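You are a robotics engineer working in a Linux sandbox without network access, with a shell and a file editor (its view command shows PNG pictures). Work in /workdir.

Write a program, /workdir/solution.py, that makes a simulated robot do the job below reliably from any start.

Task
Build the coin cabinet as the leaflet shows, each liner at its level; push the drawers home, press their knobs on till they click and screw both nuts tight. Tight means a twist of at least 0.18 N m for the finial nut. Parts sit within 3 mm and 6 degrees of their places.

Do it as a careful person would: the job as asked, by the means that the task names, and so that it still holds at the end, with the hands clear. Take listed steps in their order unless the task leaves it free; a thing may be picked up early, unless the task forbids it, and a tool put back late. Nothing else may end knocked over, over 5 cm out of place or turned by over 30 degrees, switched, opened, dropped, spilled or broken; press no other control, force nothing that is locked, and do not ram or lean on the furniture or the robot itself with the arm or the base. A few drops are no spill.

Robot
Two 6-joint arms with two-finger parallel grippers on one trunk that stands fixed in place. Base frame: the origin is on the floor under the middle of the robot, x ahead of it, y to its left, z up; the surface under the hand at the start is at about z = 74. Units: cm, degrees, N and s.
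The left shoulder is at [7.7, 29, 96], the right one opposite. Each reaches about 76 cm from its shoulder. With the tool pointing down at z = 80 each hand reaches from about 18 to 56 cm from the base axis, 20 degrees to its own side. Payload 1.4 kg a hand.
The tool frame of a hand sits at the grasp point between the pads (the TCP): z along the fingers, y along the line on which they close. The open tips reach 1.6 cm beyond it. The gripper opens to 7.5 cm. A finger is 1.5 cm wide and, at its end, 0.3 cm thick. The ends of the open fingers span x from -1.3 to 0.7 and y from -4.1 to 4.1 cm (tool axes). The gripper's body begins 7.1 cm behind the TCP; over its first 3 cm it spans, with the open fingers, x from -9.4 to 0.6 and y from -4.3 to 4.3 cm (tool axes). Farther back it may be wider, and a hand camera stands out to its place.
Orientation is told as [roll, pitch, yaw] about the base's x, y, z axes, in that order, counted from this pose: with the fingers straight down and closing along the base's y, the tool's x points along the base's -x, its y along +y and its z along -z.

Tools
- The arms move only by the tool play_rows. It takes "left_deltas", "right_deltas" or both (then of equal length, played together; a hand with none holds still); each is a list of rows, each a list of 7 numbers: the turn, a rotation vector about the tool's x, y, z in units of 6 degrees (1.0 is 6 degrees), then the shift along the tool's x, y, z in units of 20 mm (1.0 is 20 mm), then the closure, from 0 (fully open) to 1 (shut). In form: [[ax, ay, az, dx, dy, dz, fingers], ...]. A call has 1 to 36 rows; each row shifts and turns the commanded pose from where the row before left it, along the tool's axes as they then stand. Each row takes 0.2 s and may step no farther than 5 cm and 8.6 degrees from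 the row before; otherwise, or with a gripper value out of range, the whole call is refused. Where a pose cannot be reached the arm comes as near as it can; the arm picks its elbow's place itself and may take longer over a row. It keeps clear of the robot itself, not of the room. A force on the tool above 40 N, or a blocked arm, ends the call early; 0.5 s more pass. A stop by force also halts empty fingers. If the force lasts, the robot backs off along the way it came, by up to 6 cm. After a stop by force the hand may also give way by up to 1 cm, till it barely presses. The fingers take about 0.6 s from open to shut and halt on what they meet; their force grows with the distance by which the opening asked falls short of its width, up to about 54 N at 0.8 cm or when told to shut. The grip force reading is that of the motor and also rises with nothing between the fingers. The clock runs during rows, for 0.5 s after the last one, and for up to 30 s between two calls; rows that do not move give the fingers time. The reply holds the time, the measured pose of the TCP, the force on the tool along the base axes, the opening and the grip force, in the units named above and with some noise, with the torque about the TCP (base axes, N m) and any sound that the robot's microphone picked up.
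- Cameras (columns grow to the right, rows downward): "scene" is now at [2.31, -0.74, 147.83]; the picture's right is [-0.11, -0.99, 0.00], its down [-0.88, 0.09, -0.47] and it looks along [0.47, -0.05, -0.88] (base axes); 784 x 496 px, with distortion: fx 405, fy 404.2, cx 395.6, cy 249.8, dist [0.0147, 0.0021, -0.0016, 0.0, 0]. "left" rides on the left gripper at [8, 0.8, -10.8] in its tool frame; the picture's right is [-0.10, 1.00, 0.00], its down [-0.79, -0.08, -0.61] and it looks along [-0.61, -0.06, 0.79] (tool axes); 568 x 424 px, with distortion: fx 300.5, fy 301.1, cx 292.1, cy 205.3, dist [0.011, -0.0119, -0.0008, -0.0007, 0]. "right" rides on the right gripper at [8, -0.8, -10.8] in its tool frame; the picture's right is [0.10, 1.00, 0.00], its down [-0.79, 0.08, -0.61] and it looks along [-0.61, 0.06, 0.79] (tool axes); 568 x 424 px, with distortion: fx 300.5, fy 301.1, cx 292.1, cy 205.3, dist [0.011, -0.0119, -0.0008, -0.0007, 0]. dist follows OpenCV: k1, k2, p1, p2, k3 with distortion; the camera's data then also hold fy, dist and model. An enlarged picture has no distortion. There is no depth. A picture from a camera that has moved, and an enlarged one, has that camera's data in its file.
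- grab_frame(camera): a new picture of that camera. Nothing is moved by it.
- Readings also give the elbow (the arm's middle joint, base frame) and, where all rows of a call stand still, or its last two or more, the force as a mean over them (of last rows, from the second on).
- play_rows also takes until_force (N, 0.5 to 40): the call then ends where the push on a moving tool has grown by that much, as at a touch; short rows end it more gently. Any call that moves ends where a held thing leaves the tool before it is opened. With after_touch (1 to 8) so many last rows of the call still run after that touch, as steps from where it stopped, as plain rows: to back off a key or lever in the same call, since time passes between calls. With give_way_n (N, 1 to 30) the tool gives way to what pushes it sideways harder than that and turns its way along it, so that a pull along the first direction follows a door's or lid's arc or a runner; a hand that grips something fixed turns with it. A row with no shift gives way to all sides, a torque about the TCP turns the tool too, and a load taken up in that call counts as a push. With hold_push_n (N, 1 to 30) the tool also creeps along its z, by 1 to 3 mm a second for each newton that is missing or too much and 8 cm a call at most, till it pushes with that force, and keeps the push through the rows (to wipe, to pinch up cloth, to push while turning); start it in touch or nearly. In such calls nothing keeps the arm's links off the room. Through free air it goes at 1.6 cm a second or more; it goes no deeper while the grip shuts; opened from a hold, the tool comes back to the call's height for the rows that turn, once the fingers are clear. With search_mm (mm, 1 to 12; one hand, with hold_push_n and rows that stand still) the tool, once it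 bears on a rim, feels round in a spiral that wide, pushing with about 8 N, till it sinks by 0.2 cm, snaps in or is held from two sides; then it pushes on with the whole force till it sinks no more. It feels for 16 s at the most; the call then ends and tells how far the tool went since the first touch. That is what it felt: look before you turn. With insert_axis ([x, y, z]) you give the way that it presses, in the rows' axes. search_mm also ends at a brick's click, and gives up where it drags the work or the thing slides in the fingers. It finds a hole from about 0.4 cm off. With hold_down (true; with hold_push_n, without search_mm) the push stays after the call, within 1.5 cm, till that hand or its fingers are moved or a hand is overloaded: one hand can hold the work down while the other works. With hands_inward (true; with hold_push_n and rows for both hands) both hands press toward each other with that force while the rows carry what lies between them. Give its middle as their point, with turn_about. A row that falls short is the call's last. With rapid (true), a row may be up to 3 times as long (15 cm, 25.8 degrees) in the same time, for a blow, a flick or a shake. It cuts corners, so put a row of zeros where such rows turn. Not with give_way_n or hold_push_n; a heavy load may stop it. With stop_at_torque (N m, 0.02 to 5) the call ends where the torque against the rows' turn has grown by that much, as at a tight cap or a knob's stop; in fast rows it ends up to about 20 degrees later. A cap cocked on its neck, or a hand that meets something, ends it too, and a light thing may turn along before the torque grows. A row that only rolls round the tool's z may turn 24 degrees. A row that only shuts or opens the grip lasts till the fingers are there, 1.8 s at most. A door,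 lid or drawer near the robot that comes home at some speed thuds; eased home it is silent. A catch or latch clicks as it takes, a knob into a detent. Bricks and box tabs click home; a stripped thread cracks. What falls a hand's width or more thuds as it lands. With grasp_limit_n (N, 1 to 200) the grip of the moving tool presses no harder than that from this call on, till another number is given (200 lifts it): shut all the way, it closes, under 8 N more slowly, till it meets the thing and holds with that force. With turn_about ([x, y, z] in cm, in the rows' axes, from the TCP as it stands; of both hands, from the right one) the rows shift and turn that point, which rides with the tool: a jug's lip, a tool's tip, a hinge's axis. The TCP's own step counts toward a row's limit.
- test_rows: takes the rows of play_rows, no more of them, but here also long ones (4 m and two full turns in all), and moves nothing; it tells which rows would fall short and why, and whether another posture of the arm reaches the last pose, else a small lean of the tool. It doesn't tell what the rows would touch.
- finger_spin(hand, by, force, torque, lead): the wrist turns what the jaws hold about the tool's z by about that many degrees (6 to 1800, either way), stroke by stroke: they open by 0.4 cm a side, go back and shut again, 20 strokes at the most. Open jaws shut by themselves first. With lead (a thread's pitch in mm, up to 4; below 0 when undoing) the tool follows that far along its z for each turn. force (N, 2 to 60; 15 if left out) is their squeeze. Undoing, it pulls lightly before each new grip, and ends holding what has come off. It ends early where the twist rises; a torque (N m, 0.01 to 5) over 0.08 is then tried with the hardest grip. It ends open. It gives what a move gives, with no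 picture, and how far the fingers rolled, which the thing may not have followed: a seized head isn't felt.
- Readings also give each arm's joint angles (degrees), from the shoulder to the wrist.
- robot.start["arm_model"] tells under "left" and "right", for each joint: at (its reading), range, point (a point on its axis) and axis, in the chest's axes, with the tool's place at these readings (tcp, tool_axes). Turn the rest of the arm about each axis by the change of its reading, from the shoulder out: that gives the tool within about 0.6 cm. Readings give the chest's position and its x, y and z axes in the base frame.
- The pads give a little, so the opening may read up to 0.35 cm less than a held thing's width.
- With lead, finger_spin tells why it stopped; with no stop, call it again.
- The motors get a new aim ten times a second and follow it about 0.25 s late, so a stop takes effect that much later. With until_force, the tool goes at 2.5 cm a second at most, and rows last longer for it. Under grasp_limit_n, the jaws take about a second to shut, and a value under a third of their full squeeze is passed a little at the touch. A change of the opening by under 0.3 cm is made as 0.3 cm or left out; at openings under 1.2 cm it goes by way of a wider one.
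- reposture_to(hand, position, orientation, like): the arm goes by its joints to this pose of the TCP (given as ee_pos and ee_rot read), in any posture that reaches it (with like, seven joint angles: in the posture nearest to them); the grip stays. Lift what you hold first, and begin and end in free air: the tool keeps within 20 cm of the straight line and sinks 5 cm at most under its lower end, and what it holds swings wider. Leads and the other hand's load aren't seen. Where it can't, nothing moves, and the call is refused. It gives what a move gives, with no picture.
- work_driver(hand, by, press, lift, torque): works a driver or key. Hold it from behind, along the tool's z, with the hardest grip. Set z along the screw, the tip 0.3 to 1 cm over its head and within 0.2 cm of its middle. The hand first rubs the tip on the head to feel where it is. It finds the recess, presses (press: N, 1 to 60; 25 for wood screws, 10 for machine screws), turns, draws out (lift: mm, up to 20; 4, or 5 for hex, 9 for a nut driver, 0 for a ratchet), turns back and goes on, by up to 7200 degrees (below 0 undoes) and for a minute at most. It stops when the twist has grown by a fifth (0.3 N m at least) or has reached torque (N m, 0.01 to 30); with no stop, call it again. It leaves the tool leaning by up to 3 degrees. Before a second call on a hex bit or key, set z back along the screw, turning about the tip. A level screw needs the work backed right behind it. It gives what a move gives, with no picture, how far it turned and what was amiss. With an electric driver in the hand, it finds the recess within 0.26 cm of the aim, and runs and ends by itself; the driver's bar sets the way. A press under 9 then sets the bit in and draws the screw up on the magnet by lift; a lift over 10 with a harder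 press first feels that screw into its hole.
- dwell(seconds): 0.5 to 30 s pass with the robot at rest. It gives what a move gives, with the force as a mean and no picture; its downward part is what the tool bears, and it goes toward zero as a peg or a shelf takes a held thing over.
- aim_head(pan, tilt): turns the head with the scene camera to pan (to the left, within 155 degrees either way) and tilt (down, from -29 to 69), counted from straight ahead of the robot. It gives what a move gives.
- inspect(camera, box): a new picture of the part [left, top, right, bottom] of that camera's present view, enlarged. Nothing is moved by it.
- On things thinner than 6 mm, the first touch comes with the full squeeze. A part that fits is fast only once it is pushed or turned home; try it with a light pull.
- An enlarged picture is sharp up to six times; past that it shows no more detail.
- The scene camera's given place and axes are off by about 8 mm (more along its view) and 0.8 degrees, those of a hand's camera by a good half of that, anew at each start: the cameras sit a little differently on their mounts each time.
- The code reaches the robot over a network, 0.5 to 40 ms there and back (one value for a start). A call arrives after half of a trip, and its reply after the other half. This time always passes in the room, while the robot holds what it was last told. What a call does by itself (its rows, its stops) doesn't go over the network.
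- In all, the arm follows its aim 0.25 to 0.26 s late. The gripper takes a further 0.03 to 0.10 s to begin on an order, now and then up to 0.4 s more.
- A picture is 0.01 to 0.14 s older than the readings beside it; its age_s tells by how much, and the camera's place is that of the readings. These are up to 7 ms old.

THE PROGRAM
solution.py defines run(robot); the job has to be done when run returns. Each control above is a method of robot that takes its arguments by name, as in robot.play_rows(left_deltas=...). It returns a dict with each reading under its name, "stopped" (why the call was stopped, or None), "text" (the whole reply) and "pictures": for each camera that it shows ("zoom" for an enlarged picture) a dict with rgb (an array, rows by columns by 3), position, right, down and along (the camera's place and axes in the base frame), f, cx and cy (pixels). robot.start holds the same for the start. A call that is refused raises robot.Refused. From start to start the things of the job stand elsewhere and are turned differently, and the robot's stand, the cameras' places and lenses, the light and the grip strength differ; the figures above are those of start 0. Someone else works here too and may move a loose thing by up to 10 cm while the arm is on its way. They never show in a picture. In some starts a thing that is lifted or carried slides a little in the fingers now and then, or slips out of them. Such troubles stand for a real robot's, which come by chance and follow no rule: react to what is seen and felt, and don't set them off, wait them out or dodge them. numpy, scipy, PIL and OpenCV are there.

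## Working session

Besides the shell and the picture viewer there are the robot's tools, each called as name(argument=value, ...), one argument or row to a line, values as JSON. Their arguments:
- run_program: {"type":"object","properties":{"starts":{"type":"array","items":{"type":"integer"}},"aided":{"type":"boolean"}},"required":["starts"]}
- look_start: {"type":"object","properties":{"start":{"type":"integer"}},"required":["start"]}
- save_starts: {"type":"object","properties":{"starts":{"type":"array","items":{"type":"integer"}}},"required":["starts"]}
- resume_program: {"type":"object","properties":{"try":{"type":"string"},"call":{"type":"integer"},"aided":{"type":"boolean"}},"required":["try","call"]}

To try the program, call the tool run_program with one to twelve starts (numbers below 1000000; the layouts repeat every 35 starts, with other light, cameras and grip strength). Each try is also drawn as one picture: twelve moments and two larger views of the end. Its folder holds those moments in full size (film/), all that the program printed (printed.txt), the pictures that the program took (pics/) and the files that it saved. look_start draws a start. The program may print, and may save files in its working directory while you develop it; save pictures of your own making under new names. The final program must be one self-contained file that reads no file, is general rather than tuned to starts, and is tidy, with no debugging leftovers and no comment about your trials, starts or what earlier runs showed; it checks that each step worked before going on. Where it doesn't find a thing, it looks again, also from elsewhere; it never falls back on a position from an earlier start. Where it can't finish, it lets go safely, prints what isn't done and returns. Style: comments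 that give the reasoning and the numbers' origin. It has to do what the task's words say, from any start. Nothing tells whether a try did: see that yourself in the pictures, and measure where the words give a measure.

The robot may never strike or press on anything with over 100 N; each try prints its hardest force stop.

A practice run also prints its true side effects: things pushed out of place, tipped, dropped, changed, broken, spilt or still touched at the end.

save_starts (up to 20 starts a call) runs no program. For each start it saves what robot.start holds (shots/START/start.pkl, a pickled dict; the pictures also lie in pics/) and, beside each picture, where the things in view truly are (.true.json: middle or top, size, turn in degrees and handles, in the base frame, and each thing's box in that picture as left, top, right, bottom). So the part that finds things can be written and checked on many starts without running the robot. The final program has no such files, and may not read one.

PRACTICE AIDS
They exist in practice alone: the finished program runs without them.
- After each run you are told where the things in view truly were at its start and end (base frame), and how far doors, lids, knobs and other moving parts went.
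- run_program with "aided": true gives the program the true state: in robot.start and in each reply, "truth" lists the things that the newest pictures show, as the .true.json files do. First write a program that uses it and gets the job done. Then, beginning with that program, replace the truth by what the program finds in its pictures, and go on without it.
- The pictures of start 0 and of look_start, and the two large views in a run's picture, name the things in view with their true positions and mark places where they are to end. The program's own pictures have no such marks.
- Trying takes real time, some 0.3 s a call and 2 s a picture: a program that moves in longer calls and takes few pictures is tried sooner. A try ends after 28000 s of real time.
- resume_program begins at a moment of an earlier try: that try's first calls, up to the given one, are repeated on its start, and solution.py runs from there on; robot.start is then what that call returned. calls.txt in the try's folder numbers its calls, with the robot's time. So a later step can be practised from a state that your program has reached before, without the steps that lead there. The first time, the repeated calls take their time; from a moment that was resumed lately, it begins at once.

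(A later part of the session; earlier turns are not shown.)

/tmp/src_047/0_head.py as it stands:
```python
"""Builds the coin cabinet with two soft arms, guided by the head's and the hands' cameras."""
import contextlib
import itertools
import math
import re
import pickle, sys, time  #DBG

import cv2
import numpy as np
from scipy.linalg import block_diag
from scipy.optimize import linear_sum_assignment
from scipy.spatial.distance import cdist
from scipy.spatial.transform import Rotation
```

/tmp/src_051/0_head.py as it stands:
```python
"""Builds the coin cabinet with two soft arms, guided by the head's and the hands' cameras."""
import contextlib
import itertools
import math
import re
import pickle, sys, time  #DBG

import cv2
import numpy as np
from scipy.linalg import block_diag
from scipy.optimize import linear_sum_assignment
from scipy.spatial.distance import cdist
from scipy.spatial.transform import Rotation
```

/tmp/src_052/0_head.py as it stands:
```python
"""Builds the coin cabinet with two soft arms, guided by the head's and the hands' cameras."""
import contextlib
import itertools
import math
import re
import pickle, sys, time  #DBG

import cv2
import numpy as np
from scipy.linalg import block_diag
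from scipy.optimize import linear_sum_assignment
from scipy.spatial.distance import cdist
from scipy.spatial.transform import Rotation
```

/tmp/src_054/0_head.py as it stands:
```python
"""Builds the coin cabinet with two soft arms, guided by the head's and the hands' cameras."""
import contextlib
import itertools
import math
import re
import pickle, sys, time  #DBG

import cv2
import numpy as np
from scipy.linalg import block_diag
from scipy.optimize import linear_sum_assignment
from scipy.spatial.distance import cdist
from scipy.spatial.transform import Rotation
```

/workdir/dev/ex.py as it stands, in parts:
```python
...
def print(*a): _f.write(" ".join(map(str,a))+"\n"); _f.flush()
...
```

```bash
cd /workdir; cat src/k_job.py
```

```text
# ---------------------------------------------------------------------------
# The job, in the leaflet's order
# ---------------------------------------------------------------------------
PANEL_X = 51.0      # as far out as this the fingers still close square on a panel that faces the robot
DRAGGED = spread((0.6, 0.6, 0.005), (0.03, 0.03, 2))        # the doubt in a tray that was slid along
TIGHT = 0.3         # N m; 0.18 are asked for, and the pads slip on the knurl long before the thread could strip


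class Job(Hands):
    def prepare(self):
        for arm in self.arms:
            self.park(arm)
        self.turn_head(0, 58)
        self.survey(self.overview())
        log('missing', [p.name for p in self.parts if not p.found], self.order)  #DBG
        if self.order is None:
            raise Trouble('the leaflet could not be read')
        for arm, tray in zip(self.arms, self.trays.values()):
            self.get_bearings(arm, tray)
            self.park(arm)
        self.look_around(self.parts)

    def look_around(self, wanted):
        """Search for the wanted parts that the head does not find with the hands' cameras, which see behind things."""
        places = [(x, y, 0) for y in (-53, -34, -14, 14, 40) for x in (-14, 2, 18)]
        # A part that has been seen before is first looked for near that place.
        if len(wanted) == 1:
            places.sort(key=lambda place: np.linalg.norm(at(self.between, place) - wanted[0].middle))
        for place in places:
            point, arm = at(self.between, place), self.left if place[1] > 0 else self.right
            if not all(part.found for part in wanted) and not arm.held and self.watch(arm, point, distances=(20, 26)):
                self.look([arm], {})
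                overview = Overview([arm.view()])
                for part in wanted:
                    if not part.found and part.kind in FACES:
                        self.search(part, overview)
                self.search_brass(overview)
                log('looked around', place, [p.name for p in self.parts if not p.found])  #DBG
                self.park(arm)

    def in_cabinet(self, T):
        return lambda: self.plinth.world @ T

    def site(self, x=40.0, yaw=0.0):
        """A place for the cabinet midway between the trays and clear of the leaflet.

        Facing the robot at x = 40, both hands reach over its rods and square on to its back.
        """
        T = self.between
        x = min(x, self.fixtures['leaflet'].T[0, 3] - (10.5 if yaw else 12.5))
        return flat_pose(*at(T, (x - T[0, 3], 0, 0))[:2], TABLE_Z, yaw_of(T) + yaw)

    def keep_free(self):
        """The room that the cabinet and the way of its drawers take up at either of its sites."""
        return Body('site', slab((-18, 14), both(11), (0, 15)), self.site())

    def clear(self, zone):
        """Set the loose parts aside that lie in the zone."""
        for part in self.parts:
            if part.found and part.parent is None and part is not self.plinth:
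                balls = skin(part, np.eye(4))
                if clearance(balls[None, :, :3], balls[:, 3], [zone])[0] < 0:
                    log('CLEAR', part.name)  #DBG
                    self.set_aside(part, self.spots(part, [self.keep_free()]))

    def set_plinth(self):
        site = self.site()
        self.clear(Body('site', slab(both(7.3), both(9.2), (0, 15)), site))
        seen = False
        for _ in range(5):
            for arm in self.arms:
                self.park(arm)
            seen |= self.orient_plinth()
            distance, angle = apart(self.plinth.T, site)[0], wrap(yaw_of(self.plinth.T) - yaw_of(site))
            log('plinth', seen, distance, angle)  #DBG
            if seen and distance < 1.5 and abs(angle) < 5:
                return
            if not seen and abs(angle) > 90:
                self.plinth.T = self.plinth.T @ flat_pose(0, 0, 0, 180)
            # More than a quarter turn would cross the hands, so a larger one is made in two goes.
            self.carry_plinth(site @ flat_pose(0, 0, 0, angle / 2 if seen and abs(angle) > 105 else 0), 12.5)
        raise Trouble('the plinth does not face the front')

    def turn_cabinet(self, slack=1):
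        """The hand rolls by 118 degrees at most. For its camera to pass over the cabinet when it brings a
        knob, the front has to be farther out and turned away from the right shoulder.

        Pressing on knobs may shift it; it is brought back once it is off by slack times 1.5 cm or 5 degrees.
        """
        site = self.site(45.0, -12.0)
        # The lowest drawer will need the room in front.
        zone = slab(both(7.6), both(9.5), (0, 15))
        zone.solid((-17, 0), both(6.3), (PLINTH_HEIGHT, 15))
        for _ in range(2):
            distance, angle = apart(self.plinth.T, site)
            log('cabinet', distance, angle)  #DBG
            if max(distance / 1.5, angle / 5) < slack or any(arm.held for arm in self.arms):
                return
            self.clear(Body('site', zone, site))
            for arm in self.arms:
                self.park(arm)
            self.carry_plinth(site, ROD_TIP - 0.6)

    def need(self, part):
        """Search for the part if it has been lost."""
        if not part.found:
            for arm in self.arms:
                self.park(arm)
            self.survey(self.overview())
            self.look_around([part])
        if not part.found:
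            raise Trouble(f'the {part.name} is not found')

    def within_reach(self, part):
        """Whether any grip reaches the part. Once tries at it have failed, there has to be some reach to spare."""
        for arm in self.arms:
            spare = 1.2 * min(len(arm.taboos), 2) * unit((part.middle - arm.base) * (1, 1, 0))
            stops = [Stop(shifted(stop.T, spare), stop.out) for stop in pick_stops(part)]
            if np.isfinite(ease(arm, stops, self.grips[part.kind]).max()):
                return True
        return False

    def rake(self, part):
        """Draw a nut or a knob nearer by 7 cm, under the shut fingers. It may tumble, and has to be found anew."""
        def hold(drawn):
            return flat_pose(*part.middle[:2], part.middle[2] + part.shape.profile[:, 1].max(), heading) @ pose(-drawn * EX)

        arm = self.nearest(part.middle)
        heading = math.degrees(math.atan2(*(part.middle - arm.base)[1::-1]))
        grip = best_grip([arm], [Stop(hold(drawn), 2 * EZ) for drawn in (0, 7)], rakes(), self.obstacles(part))[1]
        self.park(arm.other)
        arm.open_to(0, grasp_limit_n=20)
        self.travel(arm, arm.reach(shifted(hold(0) @ grip.T, 2 * EZ)))
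        self.see_loose(arm, part)
        arm.settle(hold(0) @ grip.T, within=0.2, tries=3)
        way = arm.reach([hold(drawn) @ grip.T for drawn in range(8)])
        arm.play(arm.paced(way + arm.aim - arm.q + arm.lead(-4 * EZ, part.middle), 2))
        log('raked', gap(arm.tool.T, hold(7) @ grip.T), arm.force)  #DBG
        part.found = False
        arm.relax()
        arm.slide(shifted(arm.tool.T, 3 * EZ))

    def fit_part(self, part, seat, host, finish=None):
        # After a mishap the part may well be in its seat.
        if (part.parent is host or not part.found) and self.find_in_seat(part, seat, host):
            return
        self.need(part)
        if isinstance(part.shape, Turned) and part.parent is None and not self.within_reach(part):
            self.rake(part)
            self.need(part)
        arm, stop = self.fetch(part, seat)
        self.put(arm, seat, stop, host, finish or self.looks_home)

    def fit_side(self, side, y):
        seat = Seat(self.in_cabinet(pose((0, y, SIDE_FOOT))), {self.plinth: NUDGED},
                    (ROD_TIP - SIDE_FOOT, PLINTH_HEIGHT - SIDE_FOOT))
        self.fit_part(side, seat, self.plinth)

    def between_sides(self, x, z):
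        """The pose at the height z of the cabinet, midway between the sides as they truly stand."""
        def where():
            left, right = (at(side.T, (x, 0, z - SIDE_FOOT)) for side in self.sides)
            return self.plinth.world @ flat_pose(*(left + right)[:2] / 2, z, math.degrees(math.atan2(right[0] - left[0], 2 * ROD_Y)))
        return where

    def carcass(self):
        return {self.plinth: NUDGED, **dict.fromkeys(self.sides, LOOSE_FIT)}

    def fit_back(self):
        mouth = self.between_sides(4.81, TOP_FOOT)
        drop = TOP_FOOT - PLINTH_HEIGHT
        self.fit_part(self.back, Seat(lambda: mouth() @ pose((0, 0, -drop)), self.carcass(), (drop, drop - 0.53)), self.plinth)

    def fit_liner(self, i):
        """The drawers are alike, so the liner goes into any that it can be brought to."""
        def seat(drawer):
            # The drawer's front stands 1.1 cm above its walls and is passed a little to the rear.
            return Seat(lambda: drawer.world @ pose(LINER_SEAT), {drawer: NUDGED}, (DRAWER_WALL - LINER_SEAT[2],),
                        air=1.45, aside=0.35 * EX)

        liner, drawers = self.liners[self.order[i]], self.drawers
        if liner.found and liner.parent is None and liner.way_out is None:
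            k = next((k for k in range(i, 4) if drawers[k].found
                      and self.plan(liner, seat(drawers[k]).stops(liner.kind), lambda: self.spots(liner))), i)
            drawers[i], drawers[k] = drawers[k], drawers[i]
        self.need(drawers[i])
        # Right before the robot's plate there is no room for the hand.
        point = at(drawers[i].world, LINER_SEAT)
        if point[0] < 30 and not any(np.isfinite(ease(arm, seat(drawers[i]).stops(liner.kind), self.grips[liner.kind],
                                                      self.obstacles(liner)).max()) for arm in self.arms):
            self.set_aside(drawers[i], [s for s in self.spots(drawers[i], [self.keep_free()]) if 30 < at(s.T, LINER_SEAT)[0] < 44])
        self.fit_part(liner, seat(drawers[i]), drawers[i])

    def fit_drawer(self, drawer, level):
        # It goes in half a centimetre high, to clear the rails' ends, and is let go where the hand has room.
        shorts = (1.5, 2.5, 3.3) if level > PLINTH_HEIGHT else (1.5, 2.5, 3.5, 4.5)
        self.fit_part(drawer, Seat(self.between_sides(DRAWER_FRONT, level + 0.5), self.carcass(), (DRAWER_LENGTH,),
                                   -EX, shorts, sink=0.5), self.plinth)

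    def push_home(self, drawer, level, click=False):
        """Push on the drawer's front, or on its knob, until it is flush with the sides and, if need be, a click is heard."""
        seat = Seat(self.between_sides(DRAWER_FRONT, level), self.carcass(), out=-EX)
        knob = next((k for k in self.knobs if k.parent is drawer), None)
        for beyond in (0.1, 0.3, 0.6, None):
            log('push home', seat.depth(drawer))  #DBG
            # A knob that has twice borne double the force that it takes has snapped in between two calls, unheard.
            loose = click and not self.clicked() and beyond in (0.1, 0.3)
            # 0.3 cm are allowed; the cameras are good to 0.1 cm.
            if seat.depth(drawer) < (0.2 if knob else 0.14) and not loose:
                return
            if beyond is None:
                raise Trouble(f'{drawer.name} does not go home')
            point = (-KNOB_LENGTH * bool(knob), 0, KNOB_HOLE)
            self.push(drawer, point, seat, beyond, SLIDING, (lambda arm: self.press(arm, knob, seat)) if loose else None)

    def choose(self, parts, i, seat):
        """Of alike parts, bring the one that is easiest to get to the seat to the place i in their list."""
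        scores = {}
        for k in range(i, len(parts)):
            if parts[i].found and parts[i].parent is None and parts[k].found and max(scores.values(), default=-9) < -1:
                move = self.plan(parts[k], seat.stops(parts[k].kind), lambda: self.spots(parts[k]))
                scores[k] = move.score if move else -np.inf
        k = max(scores, key=scores.get, default=i)
        log('choose', scores)  #DBG
        parts[i], parts[k] = parts[k], parts[i]
        return parts[i]

    def fit_knob(self, i):
        def finish(arms, seat, stop):
            arm = arms[0]
            for radius in (0.6, 0.9, None):
                if self.clicked():
                    break
                # The drawer and the grip give, so a pin beside the hole feels much like one in it.
                self.see_held(arms, seat, knob.shape.corners)
                log('  pin: depth %.2f astray %.2f' % (seat.depth(knob), self.astray(arm, seat, stop.twin)), 'drawer out %.2f' % (DRAWER_FRONT - drawer.T[0, 3]))  #DBG
                if (ajar := DRAWER_FRONT - drawer.T[0, 3]) > 0.3:
                    arm.slide(shifted(arm.tool.T, -ajar * seat.outward()), 3)
                    drawer.T = shifted(drawer.T, ajar * EX)
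                if seat.depth(knob) < 0.55 * PIN_LENGTH:
                    self.press(arm, knob, seat)
                    break
                if radius is None or self.astray(arm, seat, stop.twin) > 0.7:
                    break
                self.wiggle(arm, seat, stop.twin, radius)
                self.feed(arm, seat, stop.twin, -0.15, 0.17, 0.3, 0.2)
            if self.clicked():
                knob.move_to(seat.pose(0, stop.twin))
            return self.clicked()

        drawer = self.drawers[i]
        seat = Seat(lambda: drawer.world @ pose((0, 0, KNOB_HOLE), rot(EY, -90)),
                    {self.plinth: NUDGED, drawer: SLIDING}, (PIN_LENGTH,), air=0.6)
        if not self.clicked() and self.knobs[i].found and self.knobs[i].parent is None and self.knobs[i].way_out is None:
            # A pin that had stuck may have drawn the drawer out.
            if DRAWER_FRONT - drawer.T[0, 3] > 0.6:
                self.push_home(drawer, DRAWER_LEVELS[i])
            self.turn_cabinet(2)
        knob = self.choose(self.knobs, i, seat)
        if not self.clicked():
            self.fit_part(knob, seat, drawer, finish)
        knob.found, knob.parent = True, drawer
        knob.move_to(seat.where())
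        self.push_home(drawer, DRAWER_LEVELS[i], click=True)
        if not self.clicked():
            if not self.find_in_seat(knob, seat, drawer) or seat.depth(knob) > 0.25:
                raise Trouble(f'the {knob.name} does not snap in')
            print(f'The {knob.name} is pressed on as far as it goes, but no click was heard.')

    def press(self, arm, knob, seat):
        """Press the knob on. If the cabinet slides away before it clicks, the other hand holds that down for a second go."""
        self.bear_on(arm, knob, seat)
        if not self.clicked():
            with self.held_down(arm.other):
                self.bear_on(arm, knob, seat)

    @contextlib.contextmanager
    def held_down(self, arm):
        """Within this block the arm's fingertips lean on the top liner with 20 N, so that the cabinet does not slide."""
        gap_left, before = 0.3, arm.q
        tips = [(x, y, DRAWER_LEVELS[-1] + LINER_SEAT[2] + 0.55 + gap_left) for x, y in ((2, 0), (1.5, -2), (1.5, 2), (-2.5, 0))]
        grips = [grip for tip in tips for angle in range(0, 180, 30)
                 for grip in pinches([tip], rot(EZ, angle) @ EY, range(-45, 46, 15), 0, abs(tip[1]) / 4)]
        grip = best_grip([arm], [Stop(self.plinth.T, 3 * EZ)], grips, self.obstacles(), wary=True)[1]
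        arm.open_to(0, grasp_limit_n=20)
        self.travel(arm, arm.reach(shifted(self.plinth.T @ grip.T, 3 * EZ)))
        self.look([arm], {self.plinth: 9 * NUDGED}, at(self.plinth.T, self.plinth.shape.corners))
        arm.settle(self.plinth.T @ grip.T, within=0.2, tries=3)
        try:
            arm.slide(shifted(arm.tool.T, -gap_left * EZ), 2)
            arm.play(arm.paced([arm.aim + arm.lead(-20 * EZ, at(arm.tool.T, FINGERTIP * EZ))], 2))
            log('  hold down', gap(arm.tool.T, self.plinth.T @ grip.T), arm.force)  #DBG
            yield
        finally:
            log('  held down', gap(arm.tool.T, self.plinth.T @ grip.T), arm.force)  #DBG
            arm.relax()
            arm.slide(shifted(arm.tool.T, 3 * EZ))
        self.travel(arm, before)

    def bear_on(self, arm, knob, seat):
        """Bear on the knob, 2 N harder at each step, until it snaps in or the cabinet slides, as it does at about 12 N if left free."""
        point, start, inward, gone = knob.middle, arm.tool.T, -seat.outward(), 0
        for i in range(13):
            if self.clicked() or gone > 0.9:
                break
            # The joints' friction would lead the push aside, so the hand is steered back onto the pin's axis.
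            aim = arm.aim + arm.lead(2 * inward, point) + 0.7 * (arm.reach(shifted(start, gone * inward)) - arm.q)
            # A pin that has caught on the rim comes free when it is rubbed round.
            rub = [arm.lead(2 * rot(inward, angle) @ EZ, point) for angle in range(0, 360, 60)] * (i > 2)
            arm.play(arm.paced(aim + np.array([*rub, np.zeros(6)]), 3))
            gone = (arm.tool.T - start)[:3, 3] @ inward
            log('  press', 2 * i + 2, (arm.tool.T - start)[:3, 3] @ seat.where()[:3, :3], arm.force, self.link.heard)  #DBG
        arm.relax()
        # The pin's last stretch and the give of the wrist make up 0.6 cm at most.
        self.plinth.T = shifted(self.plinth.T, max(0, gone - 0.6) * inward * (1, 1, 0))

    def fit_top(self):
        if self.top.found and self.top.parent is None and self.top.way_out is None:
            self.turn_cabinet(2)
        self.fit_part(self.top, Seat(self.in_cabinet(pose((0, 0, TOP_FOOT))), {self.plinth: NUDGED}, (ROD_TIP - TOP_FOOT,)),
                      self.plinth)

    def fit_nut(self, i, y):
        rest = TOP_FOOT + TOP_THICKNESS + NUT_RUN
        seat = Seat(self.in_cabinet(pose((0, y, rest))), {self.plinth: NUDGED, self.top: LOOSE_FIT}, (ROD_TIP - rest,), air=0.7)
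        self.fit_part(self.choose(self.nuts, i, seat), seat, self.plinth)

    def longest_stroke(self, nut):
        """By how many degrees the nut can be turned in one stroke at most, and the arm and the grip that begin it."""
        strokes = []
        for arm, T in itertools.product(self.arms, spinners()):
            poses = np.array([flat_pose(0, 0, 0, -angle) @ T for angle in range(0, 720, 6)])
            q, slack = arm.backward(nut.world @ poses)
            good = (slack > 4) & (arm.room(q, self.obstacles(nut), NUT_WIDTH + 1.8, wary=False) > 0.2)
            good[1:] &= np.abs(np.diff(q, axis=0)).max(1) < 20
            # The hand comes and goes at a stroke's beginning.
            starts = np.flatnonzero(arm.backward(drawn_back(nut.world @ poses[:60], 3.3))[1] > 2)
            strokes += [(6 * good[k:].argmin() - 6, arm, Grip(poses[k], NUT_WIDTH, 0, 3.3)) for k in starts]
        return max(strokes, key=lambda stroke: stroke[0], default=(0, None, None))

    def screw_tight(self, nut):
        """Run the nut down with a light grip until it bears, then tighten it slowly with the hardest."""
        def hold(angle):
            return nut.world @ flat_pose(0, 0, -NUT_PITCH * angle / 360, -angle) @ grip.T

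        span, arm, grip = self.longest_stroke(nut)
        log('SCREW', arm and arm.name, span)  #DBG
        if span < 45:
            raise Trouble(f'no hand can turn the {nut.name}')
        self.park(arm.other)
        self.close_on(arm, nut, grip, lambda: hold(0), 20)
        home, bears = TOP_FOOT + TOP_THICKNESS, False
        for _ in range(int(NUT_RUN / NUT_PITCH * 360 / span) + 8):
            angles = spaced(0, min(span, 70), 2) if bears else spaced(0, span, 8)
            felt = arm.twist(arm.reach([hold(angle) for angle in angles]), TIGHT if bears else TIGHT / 2)
            turned = wrap(-yaw_of(arm.tool.T @ inv(hold(0))) - 120) + 120
            log('  stroke', round(turned), felt, arm.torque, gap(arm.tool.T, hold(turned))[:3], arm.opening, 'z %.2f' % (nut.T[2, 3] - home))  #DBG
            arm.open_to(NUT_WIDTH + 1.6)
            nut.T[2, 3] = home if felt else max(home, nut.T[2, 3] - NUT_PITCH * turned / 360)
            arm.play(arm.reach([hold(angle) for angle in spaced(turned, 0, 8)]))
            if bears and felt:
                break
            bears = felt
            # Each grip pulls the soft arm's aim a little aside, which would add up.
            arm.aim = arm.q
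            arm.settle(hold(0), within=0.1, tries=4)
            self.pinch(arm, nut, grip, 200 if bears else 20)
        else:
            raise Trouble(f'the {nut.name} does not get tight')
        arm.slide(drawn_back(arm.tool.T, grip.back))
        around = at(nut.world, nut.shape.corners)
        seen = self.look([arm], {self.top: LOOSE_FIT, nut: spread((0.03, 0.03, 0.3), 0.3)}, around, around)
        log('  nut', seen, nut.T[:3, 3] - (0, 0, home))  #DBG
        if not seen or nut.T[2, 3] > home + 0.4:
            raise Trouble(f'the {nut.name} is not down on the top')

    def fit_board(self):
        seat = Seat(lambda: self.top.world @ pose((4.78, 0, 0.3)), {self.plinth: NUDGED, self.top: LOOSE_FIT}, (TOP_THICKNESS - 0.3,))
        self.fit_part(self.board, seat, self.top)

    @contextlib.contextmanager
    def loaded(self, tray):
        """Within this block, what stands on the tray moves with it."""
        riders = [p for p in self.parts if p.found and p.parent is None
                  and np.all(np.abs(at(inv(tray.T), p.middle)[:2]) < tray.shape.hi[0, :2])]
        for part in riders:
            part.attach(tray)
        try:
            yield
        finally:
            for part in riders:
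                part.attach(None)

    def draw_near(self, tray, panel):
        """The fingers cannot close square on a panel at the far end of the reach, and askew it would jam
        in its slot. So its tray is first drawn nearer, by the panel."""
        for _ in range(3):
            distance = panel.T[0, 3] - PANEL_X
            log('DRAW', distance)  #DBG
            if distance < 1.5 or abs(at(inv(tray.T), panel.middle)[0] - 15.2) > 1:
                return
            # The soft arm stays about a centimetre behind.
            pull = -(distance + 1) * tray.T[:3, 0]
            arm, grip = best_grip(self.arms, [Stop(panel.T, pull)], hooks(panel.kind), self.obstacles(panel))
            self.park(arm.other)
            self.close_on(arm, panel, grip, lambda: panel.T @ grip.T, 12)
            before = arm.tool.T[:3, 3]
            arm.slide(shifted(arm.tool.T, pull), 2.5)
            arm.relax()
            with self.loaded(tray):
                tray.T = shifted(tray.T, (arm.tool.T[:3, 3] - before) * (1, 1, 0))
                arm.open_to(grip.width + 2)
                arm.slide(drawn_back(arm.tool.T, 3.5))
                if not self.look([arm], {tray: DRAGGED}, at(tray.T, tray.shape.corners)):
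                    raise Trouble(f'the {tray.name} is not seen')

    def put_back(self, tray):
        """Push a tray that was drawn near back to its place, by the holder of the panel."""
        point = (14.38, 0, 2.3) if tray.kind == 'left tray' else (14.3, -5.6, 1.4)
        for _ in range(3):
            distance = (self.homes[tray] - tray.T)[:3, 3] @ tray.T[:3, 0]
            log('tray off', gap(tray.T, self.homes[tray]) * (1, 1, 1, 57, 57, 57))  #DBG
            if distance < 1.5:
                return
            home = tray.T @ pose((distance, 0, 0))
            with self.loaded(tray):
                self.push(tray, point, Seat(lambda: home, out=-EX), 0, DRAGGED)

    def steps(self):
        """The steps' names, what does each, and whether the job has to stop if it fails."""
        left, right = self.trays.values()
        steps = [('survey', self.prepare, True), ('plinth', self.set_plinth, True),
                 ('left tray near', lambda: self.draw_near(left, self.back), False),
                 ('left side', lambda: self.fit_side(self.sides[0], ROD_Y), True),
                 ('right side', lambda: self.fit_side(self.sides[1], -ROD_Y), True),
                 ('back', self.fit_back, True), ('left tray back', lambda: self.put_back(left), False),
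                 ('turn cabinet', self.turn_cabinet, False)]
        for i, level in enumerate(DRAWER_LEVELS):
            steps += [(f'liner {i + 1}', lambda i=i: self.fit_liner(i), True),
                      (f'drawer {i + 1}', lambda i=i, z=level: self.fit_drawer(self.drawers[i], z), True),
                      (f'push {i + 1}', lambda i=i, z=level: self.push_home(self.drawers[i], z), True)]
        steps += [(f'knob {i + 1}', lambda i=i: self.fit_knob(i), True) for i in range(4)]
        steps += [('top', self.fit_top, True), ('right tray near', lambda: self.draw_near(right, self.board), False)]
        for i, y in enumerate(both(ROD_Y)):
            steps += [(f'nut {i + 1}', lambda i=i, y=y: self.fit_nut(i, y), True),
                      (f'screw {i + 1}', lambda i=i: self.screw_tight(self.nuts[i]), True)]
        return steps + [('board', self.fit_board, True), ('right tray back', lambda: self.put_back(right), False),
                        ('check', self.check_drawers, True)]

    def check_drawers(self):
        """The work on the cabinet may have shaken a drawer out."""
        for arm in self.arms:
            self.park(arm)
        front = at(self.plinth.T, corners((DRAWER_FRONT - 2, -7, 0), (DRAWER_FRONT, 7, TOP_FOOT)))
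        arms = [self.right] * self.watch(self.right, front.mean(0), self.drawers, distances=(11, 16), outward=-self.plinth.T[:3, 0])
        if not self.look(arms, {**self.carcass(), **dict.fromkeys(self.drawers, SLIDING)}, front):
            raise Trouble('the drawers are not seen')
        for drawer, level in zip(self.drawers, DRAWER_LEVELS):
            self.push_home(drawer, level)

    def stand_by(self, arm):
        """Take a hand out of the head's view. What it holds stays upright."""
        if not arm.held:
            # The fingers may still be round something.
            arm.open_to(min(FULL_OPENING, arm.opening + 1.4))
            if arm.room(arm.q[None], self.obstacles(), arm.opening, wary=False)[0] < 1:
                with contextlib.suppress(Trouble):
                    arm.slide(drawn_back(arm.tool.T, 3.3))
            return self.park(arm)
        q, slack = arm.backward(np.array([pose((x, arm.side * y, z), rot(EZ, yaw) @ arm.tool.T[:3, :3]) for x, y, z, yaw
                                          in itertools.product((24, 30, 36), (28, 36), (100, 105), range(0, 360, 20))]))
        for k in np.argsort(np.abs(q - arm.q) @ JOINT_REACH + 1000 * (slack < 3))[:3]:
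            if slack[k] >= 3 and self.travel(arm, q[k], must=False):
                return None

    def unload(self, arm):
        """Set down what the hand holds, if there is a place for it."""
        if arm.held and (spot := self.best_stop(arm, self.spots(arm.held))):
            self.set_down(arm, spot)

    def abandon(self, arm):
        """What the hand could not set down in a free place is lowered until it bears on something."""
        if arm.held:
            drop = at(arm.held.world, arm.held.shape.corners)[:, 2].min() - TABLE_Z
            way, slack = arm.backward(np.array(line(arm.tool.T, shifted(arm.tool.T, -drop * EZ))))
            with contextlib.suppress(Trouble):
                arm.play(arm.paced(way[np.minimum.accumulate(slack) > 0], 2), until_force=10)
            self.let_go(arm, None)

    def recover(self, failures):
        """Free the hands and take stock, since things may have slipped or been moved."""
        for arm in self.arms:
            arm.relax()
            if arm.held:
                with contextlib.suppress(Trouble):
                    self.check_grip(arm)
        # An empty hand goes first, since it may be in the other's way.
        for arm in sorted(self.arms, key=lambda a: a.held is not None):
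            # A fresh grip may do better, but the thin panels would not stand on their own.
            if failures > 1 and arm.held and arm.held.kind not in ('back', 'board'):
                self.unload(arm)
            self.stand_by(arm)
        if self.between is not None:
            self.survey(self.overview())

    def attempt(self, name, step):
        """Try a step up to ten times. Returns whether it was done."""
        self.link.heard, self.left.taboos, self.right.taboos = '', [], []
        for failures in range(10):
            try:
                if failures:
                    self.recover(failures)
                step()
                return True
            # A refused call, or a fit that breaks down on a poor picture, is met like any other trouble.
            except Exception as trouble:
                print(f'{name}: {trouble}')
                for arm in self.arms:
                    arm.taboos.append(arm.q)
                log('TROUBLE', name, trouble, '' if isinstance(trouble, Trouble) else traceback.format_exc())  #DBG
        return False

    def finish(self):
        """Leave the hands empty and clear, and the trays in their places."""
        for action, things in ((self.unload, self.arms), (self.abandon, self.arms), (self.put_back, self.homes), (self.stand_by, self.arms)):
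            for thing in things:
                try:
                    action(thing)
                except Exception as trouble:
                    print(f'tidying up: {trouble}')
```

```bash
cd /workdir; A=1 W=170 dev/l 054_start100 200 345 | grep -v "^[0-9]*    spot \(left\|right\) side.* 0\.[0-5][0-9]* " | head -70; ls runs/054_start100 | head -30; ls runs/054_start100/pics | wc -l
```

```text
207    spot left side [18.54 30.35 74.07] -92 0.68 323 False
208    spot left side [19.28 44.03 74.13] -92 0.62 380 False
210    spot left side [45.9 31.83 75.4 ] -92 0.66 652 True
211  watch left from [-17.76 -3.64 8.22] sine 0.59 [(0.8)]
212 travel left 1 legs to [35.51 18.91 86.72] [-29. 1. 136. 15. 26. -36.] lag [-0.26 -0.24 0.18 0.19 0.61 -0.59]
213  look #14 c144 False [0.5, 0.49, 0.49] left [-0.03 -0.06 -0.07 -0.22 -0.08 0.21] 
214       plinth [ 0.07 -0.01 0. 0. -0. -0.14] 0.38/140 0.86/514 | 16 60 35 56 100 68
215  look #15 c144 False [0.4, 0.37, 0.43] left [-0.05 -0.07 -0.03 -0.32 -0.09 0.18] 
216       plinth [ 0.05 -0.03 0. 0. -0. -0.13] 0.36/131 0.87/513 
217       left side [ 0.03 0.01 -0.47 -0.15 2.88 4.13] 0.22/115 0.88/15 | 60 33 56 100 70 84
218  look #16 c144 False [0.41, 0.41, 0.46] left [-0.05 -0.07 -0.03 -0.32 -0.12 0.19] 
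219       plinth [ 0.06 -0.03 0. 0. -0. -0.09] 0.33/120 0.86/509 
220       left side [-0.06 -0.17 0.42 -0.74 -0.04 4.9 ] 0.28/152 0.42/8 | 60 33 57 100 69 84
221  look #17 c144 False [0.57, 0.43, 0.54] left [ 0.01 -0.15 -0.03 -0.49 0.03 0.24] 
222       plinth [-0.47 0.19 -0. 0. 0. 0.18] 0.35/143 0.86/513 
223       left side [-0.17 0.7 -0.19 -0.77 1.5 10.41] 0.52/243 0.00/0 | 52 37 55 75 67 85
224  look #18 c144 False [0.47, 0.45, 0.45] left [-0.07 -0.05 -0.03 -0.32 -0.1 0.13] 
225       plinth [ 0.05 -0.02 0. 0. -0. -0.1 ] 0.29/117 0.86/515 
226       left side [-0.08 0.15 0.64 -0.77 -1.14 1.16] 0.31/169 0.00/0 | 60 35 58 75 69 85
227  look #19 c144 False [0.52, 0.45, 0.52] left [-0.07 -0.07 -0.03 -0.49 0.06 0.13] 
228       plinth [ 0.03 -0.05 0. 0. 0. -0.06] 0.27/110 0.88/525 
229       left side [ 0.01 -0.08 0.34 -0.33 -0.57 4.69] 0.41/191 0.00/0 | 59 32 57 94 70 84
230  look #20 c144 False [0.52, 0.46, 0.52] left [-0.06 -0.07 -0.03 -0.33 -0.11 0.17] 
231       plinth [ 0.06 -0.04 0. 0. -0. -0.04] 0.26/110 0.87/520 
232       left side [ 0.01 -0.03 -0.12 0.01 -0.02 4.59] 0.44/192 0.00/0 | 60 32 56 100 68 83
233  look #21 c144 False [0.54, 0.47, 0.54] left [-0.07 -0.07 -0.02 -0.33 -0.11 0.17] 
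234       plinth [ 0.06 -0.04 0. 0. -0. -0.1 ] 0.26/114 0.86/514 
235       left side [ 0.01 -0.05 -0.64 0.08 -1.01 4.72] 0.48/208 0.00/0 | 60 32 56 100 69 85
236  look #22 c144 False [0.6, 0.49, 0.57] left [-0.07 -0.07 -0.02 -0.33 -0.1 0.16] 
237       plinth [ 0.06 -0.04 0. 0.01 -0. -0.09] 0.25/119 0.87/522 
238       left side [ 0.08 -0.32 0.41 0.74 -2.44 1.52] 0.61/207 0.00/0 | 61 34 57 100 68 84
239  look #23 c144 False [0.61, 0.52, 0.61] left [-0.07 -0.07 -0.02 -0.33 -0.12 0.18] 
240       plinth [ 0.06 -0.04 0. 0. -0. -0.12] 0.27/127 0.86/515 
241       left side [ 0.03 -0.33 -0.3 0.4 -0.71 1.4 ] 0.64/198 0.00/0 | 60 33 57 100 70 85
242  look #24 c144 False [0.6, 0.53, 0.61] left [-0.07 -0.07 -0.02 -0.33 -0.11 0.18] 
243       plinth [ 0.05 -0.04 0. 0. -0. -0.12] 0.29/144 0.87/517 
244       left side [ 0.01 -0.34 -0.32 0.53 -1.59 1.5 ] 0.63/167 0.00/0 | 61 33 57 100 70 84
245  look #25 c144 False [0.6, 0.53, 0.59] left [-0.08 -0.08 -0.03 -0.49 0.07 0.14] 
246       plinth [ 0.02 -0.04 0. 0. 0. -0.06] 0.32/163 0.88/527 
247       left side [-0.02 -0.03 -0.12 0.31 0.3 4.59] 0.61/123 0.00/0 | 61 33 57 94 68 85
248  look #26 c144 False [0.61, 0.52, 0.6] left [-0.07 -0.08 -0.02 -0.33 -0.1 0.19] 
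249       plinth [ 0.04 -0.03 0. 0. -0. -0.1 ] 0.34/179 0.87/518 
250       left side [-0.02 -0.03 0.28 0.82 -1.76 4.7 ] 0.60/89 0.00/0 | 60 33 57 100 68 83
251  look #27 c144 False [0.62, 0.54, 0.62] left [-0.06 -0.08 -0.03 -0.32 -0.13 0.21] 
252       plinth [ 0.04 -0.03 0. 0. -0. -0.1 ] 0.37/205 0.87/522 
253       left side [-0.02 -0.07 0.72 0.06 0.76 4.41] 0.66/75 0.00/0 | 60 33 56 100 68 85
254  look #28 c144 False [0.63, 0.59, 0.58] left [-0.08 -0.1 -0.03 -0.49 0.06 0.17] 
255       plinth [ 0.01 -0.06 -0. -0. 0. -0.05] 0.36/196 0.89/529 
256       left side [-0.01 0. -0.42 -0.55 1. 3.5 ] 0.64/73 0.00/0 | 60 31 56 95 68 85
257 travel left 1 legs to [ 24.1 33.97 113.04] [ 10. -30. 95. 80. 0. 0.] lag [ 0.14 -0.34 0.04 0.4 -0.49 0.27]
258    spot green liner [41.33 -4.64 74.81] 179 0.99 468 False
259    spot red liner [28.23 -4.23 75.02] 79 0.94 558 False
260    spot blue liner [ 41.18 -17.67 74.85] -1 1.0 645 False
261    spot orange liner [ 26.9 -20.52 74.98] 179 0.9 599 False
262    spot top [53.49 -7.35 75.58] 0 0.98 691 False
263    spot plinth [39.58 13.92 74.02] -1 0.86 780 False
264    spot right side [46.29 33.04 74.79] 88 0.93 1100 False
265    spot back [51.79 41.78 74.7 ] -2 0.96 271 False
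266    spot drawer 1 [20.33 35.43 74.85] -2 0.96 715 False
267    spot drawer 2 [20.83 50.53 74.85] -2 0.97 613 False
268    spot drawer 3 [32.76 35. 74.78] -2 0.99 688 False
269    spot drawer 4 [33.25 50.07 74.81] -2 0.99 785 False
270    spot board [ 57.81 -24.13 74.62] 0 0.96 391 False
271    spot nut 1 [ 63.54 -26.28 73.95] -9 1.0 85 False
272    spot nut 2 [ 51.04 -20.55 74.78] 1 0.99 100 False
273    spot knob 1 [ 41.77 -30.67 75.44] -97 0.96 48 False
274    spot knob 2 [ 36.4 -27.73 75.67] -49 0.96 92 False
275    spot knob 3 [ 55.59 -34.41 74.89] -144 1.0 86 False
276    spot knob 4 [ 41.6 -25.38 75.68] -41 0.91 43 False
277    spot left side [46.26 33.02 74.84] -92 0.75 841 True
calls.txt
ck_end.pkl
ck_left_side.pkl
ck_left_tray_near.pkl
ck_plinth.pkl
ck_survey.pkl
dbg.txt
film
film.png
pics
printed.txt
s
solution.py
398
```

```bash
cd /workdir; A=1 W=200 dev/l 054_start101 232 312 | grep -v "^[0-9]*    spot \(left\|right\) side.* 0\.[0-5][0-9]* " | head -70; cat dev/ck.py; grep -h "held thing left" runs/05[0-4]_start*/dbg* | grep TROUBLE | cut -c1-110
```

```text
232    step 0.17 -> -0.06 astray 0.05 [ 0.01 0.02 0. 0.02 -0.26 -0.15] lag [ 0.1 1. -0.4 -0.2 -0.3 -0.9] F [1.1 0.1 3.3]
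233    step 0.17 -> -0.10 astray 0.05 [ 0.01 0.02 0. 0.02 -0.26 -0.15] lag [ 0.1 1.1 -0.2 -0.5 -0.3 -0.9] F [ 2.6 -0.4 6.8]
234    step 0.17 -> -0.13 astray 0.06 [ 0.03 0.02 0. 0.02 -0.26 -0.15] lag [ 0.1 1.2 0. -0.8 -0.3 -0.9] F [ 2.9 -0.6 10.6]
235  look #20 c217 True [0.85, 0.79, 0.85] left [-0.06 -0.01 0.11 0.04 -0.11 0.22] right [-0.01 0.03 0.01 0. 0. 0.05] 
236       plinth [ 0.03 -0.01 0. 0.02 -0.01 0.07] 0.98/328 0.98/164 0.98/586 
237       left side [ 0.04 0.01 -0.08 -0.14 0.56 0.04] 0.75/76 0.64/414 0.73/415 | 93 90 99 98 75 65
238   fed in: off 0.11
239  look #21 c223 True [0.84, 0.85, 0.85] left [-0.07 -0.01 -0.07 0.01 0.15 -0.1 ] right [ 0.01 0. 0.01 -0.04 -0.02 -0.03] 
240       plinth [ 0. 0. 0. 0.01 -0.02 -0.14] 0.99/361 0.94/164 0.82/196 
241       left side [-0.05 -0.02 -0.15 0.1 0.01 0.26] 0.86/165 0.66/458 0.89/717 | 90 87 100 98 74 93
242  placed left side True off 0.07 [-0.06 0.02 0.02 0.19 0.01 0.12]
243 === CHECKPOINT right side call 223 real 362 t 278.3
244 TAKE right side left score -0.2 tcp [ 1.82 0. 11.25] z [ 0.5 0. -0.87] x [-0.87 0. -0.5 ] to (array([39.43, 3.29, 75.4 ]), -2)
245 travel right 1 legs to [ 25.47 -32.56 112.46] [-10. -30. 95. 80. 0. 0.] lag [ 0.01 0.04 0.05 0. -0.18 0.25]
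246 travel left 2 legs to [45.56 28.48 89.92] [ -11. 30. 86. 68. 30. -100.] lag [-0.17 0.8 -0.11 0.13 0.32 -0.95]
247  look #22 c228 True [0.91] left [ 0.02 -0.28 0.06 -0.5 -0.01 -0.31] 
248       right side [-0.03 0.08 -0.03 -0.24 0.41 -0.21] 0.84/464 0.96/944 | 96 76 87 90 100 58
249  at grip, miss [ 0.01 0.02 0.02 0.32 -0.05 0.25] opening 3.12
250  closed 1.35
251 PUT right side left [39.4 3.34 75.4 ] 0
252       REPLY play_rows stopped in row 5 (left hand): the held thing left the tool; the commanded pose is now the measured one {'stopped in row 5 (left hand)': 'the held thing left the tool; the com
253 TROUBLE right side the left arm stopped in row 5 (left hand): the held thing left the tool; the commanded pose is now the measured one 
254 travel left 1 legs to [ 24.98 34.07 112.2 ] [ 10. -30. 95. 80. 0. 0.] lag [ 0.05 -0.09 -0.11 0.29 -0.18 0.12]
255    spot green liner [42.84 -8.48 74.82] -180 1.0 405 False
256    spot red liner [32. -8.56 74.82] 0 1.0 693 False
257    spot blue liner [ 42.91 -21.5 74.81] -180 0.95 449 False
258    spot orange liner [ 32.08 -21.58 74.83] -180 0.94 794 False
259    spot top [ 55.03 -10.99 75.68] 0 0.98 1156 False
260    spot plinth [39.7 9.88 74.05] -1 0.9 1537 False
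261    spot back [50.88 37.59 74.93] -2 0.96 271 False
262    spot drawer 1 [19.56 30.7 74.89] -1 0.96 760 False
263    spot drawer 2 [19.81 45.76 74.96] -1 0.94 562 False
264    spot drawer 3 [31.82 30.58 74.93] -2 0.55 541 False
265    spot drawer 3 [31.82 30.58 74.93] -2 0.55 547 False
266    spot drawer 4 [32.24 45.52 74.99] -1 0.99 907 False
267    spot board [ 59.58 -27.66 74.74] 1 0.96 358 False
268    spot nut 1 [ 70.37 -30.84 73.98] 7 0.98 56 False
269    spot nut 2 [ 52.8 -24.23 74.79] 1 0.98 90 False
270    spot knob 1 [ 54. -38.97 74.88] 1 0.8 70 False
271    spot knob 2 [ 48.81 -31.51 75.65] 66 0.76 35 False
272    spot knob 3 [ 30.35 -31.64 75.44] -7 0.83 58 False
273    spot knob 4 [ 35.57 -31.6 75.45] 9 0.9 76 False
279    spot right side [40.26 16.63 74. ] 178 0.83 270 False
282    spot right side [40.56 16.81 74. ] 178 0.78 90 False
283    spot right side [40.45 16.59 74. ] -4 0.69 37 False
286    spot drawer 3 [19.57 30.7 74.88] -1 0.96 764 True
287    spot drawer 3 [19.81 45.76 74.98] -1 0.94 582 True
288    spot drawer 3 [31.82 30.58 74.93] -2 0.55 552 False
289    spot drawer 3 [32.23 45.5 75.02] -1 0.99 944 True
290    spot drawer 3 [19.6 30.76 74.81] -1 0.97 295 True
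291    spot drawer 3 [19.87 45.87 74.8 ] -1 1.0 148 True
292    spot drawer 3 [32.32 45.65 74.8 ] -1 0.99 139 True
293    spot drawer 3 [29.11 45.68 74.79] 179 0.54 202 True
294    spot drawer 3 [19.6 30.76 74.81] -1 0.97 295 True
295    spot drawer 3 [19.87 45.87 74.8 ] -1 1.0 148 True
296    spot drawer 3 [32.32 45.65 74.8 ] -1 0.99 139 True
297    spot drawer 3 [29.11 45.68 74.79] 179 0.54 202 True
298    spot drawer 3 [28.85 30.57 74.78] 179 0.52 205 True
299    spot drawer 3 [41.41 45.29 74.77] 179 0.52 194 True
300    spot drawer 3 [29.79 45.08 74.81] 179 0.59 150 True
301    spot drawer 3 [19.79 45.8 74.58] -1 0.75 234 True
302    spot drawer 3 [31.45 45.66 74.8 ] -1 0.69 280 True
303    spot drawer 3 [35.11 44.92 74.79] -2 0.32 212 True
304    spot drawer 3 [44.89 45.45 74.81] 179 0.5 319 True
305    spot drawer 3 [37.05 9.99 74. ] -2 0.44 134 False
306 TROUBLE right side no hand can bring the right side to its place 
307    spot green liner [42.83 -8.47 74.83] -180 0.99 402 False
308    spot red liner [32. -8.56 74.83] 0 1.0 694 False
309    spot blue liner [ 42.91 -21.5 74.82] -180 0.96 453 False
310    spot orange liner [ 32.07 -21.57 74.84] -180 0.94 797 False
# offline: load a checkpoint.  usage: exec(open('dev/ck.py').read()); J=load('runs/..../ck_x.pkl')
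import glob,os,sys
exec(open('/workdir/src/0_head.py').read())
RESUME='';STOP='';SNAPS=0
os.makedirs('/tmp/ck',exist_ok=True); os.chdir('/tmp/ck')
exec(open('/workdir/dev/prelude.py').read()); os.chdir('/workdir')
for f in sorted(glob.glob('/workdir/src/[a-z]*.py')): exec(compile(open(f).read(),f,'exec'))
def log(*a): print(*a)
class _R: calls=0
def load(p):
    job,_=_U(open(p,'rb')).load(); job.grips=grip_table(); 'wall' in job.fixtures and setattr(job.fixtures['wall'],'shape',slab(both(70),(-60,-34.5),(0,100))); job.false_leads=getattr(job,'false_leads',[]); return job
def look(p):
    job,(arms,views,focus)=_U(open(p,'rb')).load(); job.false_leads=getattr(job,'false_leads',[]); return job,arms,views,focus
def show(views,bodies,things,sc=1,name='a'):
    ims=[_draw(v,bodies,things) for v in views]; h=max(i.shape[0] for i in ims)
    cv2.imwrite(f'/workdir/v/{name}.jpg',cv2.resize(np.hstack([np.pad(i,((0,h-i.shape[0]),(0,0),(0,0))) for i in ims]),None,fx=sc,fy=sc,interpolation=cv2.INTER_AREA),[1,92])
D=np.array((1,1,1,57.3,57.3,57.3))
import json
def pic(path):
    d=json.load(open(path[:-4]+'.json')); d=d.get('camera',d) if isinstance(d.get('camera'),dict) else d
    d['rgb']=cv2.imread(path)[...,::-1].copy(); return d
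def pics(run,kind=''): return sorted(glob.glob(f'/workdir/runs/{run}/pics/*{kind}.png'),key=lambda f:int(os.path.basename(f).split('_')[0]))
def why(J,a,stops,G,bodies,N=6):
    s0=ease(a,stops,G); s1=ease(a,stops,G,bodies); print(a.name,'joints ok',np.isfinite(s0).sum(),'%.1f'%s0.max(),'room ok',np.isfinite(s1).sum(),'%.1f'%s1.max()); out=[]
    for i,j in np.array(np.unravel_index(np.argsort(-s0.ravel())[:150],s0.shape)).T:
        if np.isfinite(s0[i,j]):
            T=stops[i].T@G[j].T; Ts=[drawn_back(T,G[j].back*k) for k in (0,.5,1)]+[shifted(T,stops[i].out*k) for k in (.5,1)]; q=a.backward(np.array(Ts))[0]
            out.append((a.room(q,bodies,G[j].width+.8,wary=False).min(),i,j,q,T))
    for room,i,j,q,T in sorted(out,key=lambda e:-e[0])[:N]:
        tr=clearance(placed(GUARD_BALLS,a.forward(q)[1]),GUARD_BALLS[:,3],[TRUNK]).min()
        k=TRUNK.shape; TRUNK.shape=slab((0,1),(0,1),(0,1))
        r={b.name:round(float(a.room(q,[b],G[j].width+.8,wary=False).min()),2) for b in bodies}; TRUNK.shape=k
        print('  ',round(s0[i,j],1),'g%d'%j,'z',T[:3,2],'x',T[:3,0],'trunk %.2f'%tr,q[0].round(),{k:v for k,v in r.items() if v<0.2})
def kseat(J,i):
    d=J.drawers[i]; return Seat(lambda: d.world @ pose((0, 0, KNOB_HOLE), rot(EY, -90)),{}, (PIN_LENGTH,), air=0.6)
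def snaps(run,a,b):
    L=open(f'/workdir/runs/{run}/dbg.txt').read().split('=== CHECKPOINT '); import re as _re
    on=False; out=[]
    for blk in L:
        if blk.startswith(b+' call'): break
        on=on or blk.startswith(a+' call')
        if on: out+=[int(x) for x in _re.findall(r'look #(\d+)',blk)]
    return out
def redo(run,n):
    global log,snap,dump
    J,arms,views,focus=look(f'/workdir/runs/{run}/s/{n:03d}.pkl'); J.views=views; k=log; log=lambda *a:None
    J.ok=J.measure(arms,focus); log=k; return J,arms,views,focus
def rectify(v,T,ys,zs,ppc=50):
    Y,Z=np.meshgrid(np.arange(ys[1],ys[0],-1/ppc),np.arange(zs[1],zs[0],-1/ppc)); px=v.project(at(T,np.dstack([0*Y,Y,Z])))[0]
    return v.sample(v.rgb,px)[...,::-1]
TROUBLE drawer 1 the left arm stopped in row 10 (left hand): the held thing left the tool; the commanded pose 
TROUBLE drawer 2 the left arm stopped in row 5 (left hand): the held thing left the tool; the commanded pose i
TROUBLE drawer 3 the left arm stopped in row 4 (left hand): the held thing left the tool; the commanded pose i
TROUBLE drawer 4 the left arm stopped in row 5 (left hand): the held thing left the tool; the commanded pose i
TROUBLE knob 3 the right arm stopped in row 18 (right hand): the held thing left the tool; the commanded pose 
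TROUBLE nut 1 the right arm stopped in row 13 (right hand): the held thing left the tool; the commanded pose i
TROUBLE nut 2 the left arm stopped in row 3 (left hand): the held thing left the tool; the commanded pose is n
TROUBLE right tray back the right arm stopped in row 4 (right hand): the held thing left the tool; the command
TROUBLE drawer 2 the left arm stopped in row 5 (left hand): the held thing left the tool; the commanded pose i
TROUBLE left side the left arm stopped in row 6 (left hand): the held thing left the tool; the commanded pose 
TROUBLE right side the left arm stopped in row 5 (left hand): the held thing left the tool; the commanded pose
TROUBLE drawer 1 the left arm stopped in row 5 (left hand): the held thing left the tool; the commanded pose i
TROUBLE drawer 2 the left arm stopped in row 5 (left hand): the held thing left the tool; the commanded pose i
TROUBLE nut 2 the right arm stopped in row 5 (right hand): the held thing left the tool; the commanded pose is
```

```bash
cd /workdir; python3 - <<'E'
import cv2,glob,numpy as np,os
def p(run):
    return sorted(glob.glob(f'runs/{run}/pics/*scene.png'),key=lambda f:int(os.path.basename(f).split('_')[0]))
for r in ('054_start100','054_start101'):
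    L=p(r); print(r,[os.path.basename(x) for x in L])
ims=[]
for r,k in (('054_start100',-1),('054_start101',-1)):
    L=p(r); im=cv2.imread(L[k]); ims.append(cv2.resize(im[60:400,80:560],None,fx=1.7,fy=1.7,interpolation=cv2.INTER_CUBIC))
cv2.imwrite('v/a.jpg',np.hstack(ims),[1,90])
E
for r in 054_start100 054_start101; do grep -n "TROUBLE\|TAKE" runs/$r/dbg.txt | cut -c1-190; done; grep -c . runs/054_start10[01]/calls.txt;  grep -h "slipped out" runs/0[45]*_start*/dbg* | grep TROUBLE | cut -c1-110 | sort | uniq -c
```

```text
054_start100 ['000_scene.png', '003_scene.png', '005_scene.png', '006_scene.png', '149_scene.png', '169_scene.png', '198_scene.png', '218_scene.png', '235_scene.png', '253_scene.png', '270_scene.png', '287_scene.png', '304_scene.png', '321_scene.png', '338_scene.png']
054_start101 ['000_scene.png', '003_scene.png', '005_scene.png', '006_scene.png', '272_scene.png', '290_scene.png', '308_scene.png', '326_scene.png', '344_scene.png', '362_scene.png', '380_scene.png', '398_scene.png', '416_scene.png']
124:TAKE left side left score -3.7 tcp [-0.93  0.   11.14] z [-0.26  0.   -0.97] x [ 0.97  0.   -0.26] to (array([27.1 , 13.89, 74.  ]), -120)
146:TAKE left side left score -0.2 tcp [ 1.82  0.   11.25] z [ 0.5   0.   -0.87] x [-0.87  0.   -0.5 ] to (array([39.82, 20.41, 75.42]), -1)
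154:TROUBLE left side the left arm stopped in row 6 (left hand): the held thing left the tool; the commanded pose is now the measured one 
330:TAKE left side left score -0.1 tcp [-3.68  0.   11.25] z [ 0.5   0.   -0.87] x [-0.87  0.   -0.5 ] to (array([39.75, 20.42, 75.41]), -1)
334:TROUBLE left side the left side is not where or as it was 
495:TROUBLE left side no hand can bring the left side to its place 
516:TROUBLE left side no hand can bring the left side to its place 
538:TROUBLE left side no hand can bring the left side to its place 
559:TROUBLE left side no hand can bring the left side to its place 
580:TROUBLE left side no hand can bring the left side to its place 
601:TROUBLE left side no hand can bring the left side to its place 
622:TROUBLE left side no hand can bring the left side to its place 
643:TROUBLE left side no hand can bring the left side to its place 
186:TAKE left side left score -1.5 tcp [ 1.93  0.   11.14] z [ 0.26  0.   -0.97] x [-0.97  0.   -0.26] to (array([39.86, 16.3 , 75.43]), -1)
244:TAKE right side left score -0.2 tcp [ 1.82  0.   11.25] z [ 0.5   0.   -0.87] x [-0.87  0.   -0.5 ] to (array([39.43,  3.29, 75.4 ]), -2)
253:TROUBLE right side the left arm stopped in row 5 (left hand): the held thing left the tool; the commanded pose is now the measured one 
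306:TROUBLE right side no hand can bring the right side to its place 
344:TROUBLE right side no hand can bring the right side to its place 
382:TROUBLE right side no hand can bring the right side to its place 
420:TROUBLE right side no hand can bring the right side to its place 
458:TROUBLE right side no hand can bring the right side to its place 
496:TROUBLE right side no hand can bring the right side to its place 
534:TROUBLE right side no hand can bring the right side to its place 
572:TROUBLE right side no hand can bring the right side to its place 
610:TROUBLE right side no hand can bring the right side to its place 
runs/054_start100/calls.txt:343
runs/054_start101/calls.txt:414
      1 TROUBLE liner 2 the red liner has slipped out of the right hand 
```

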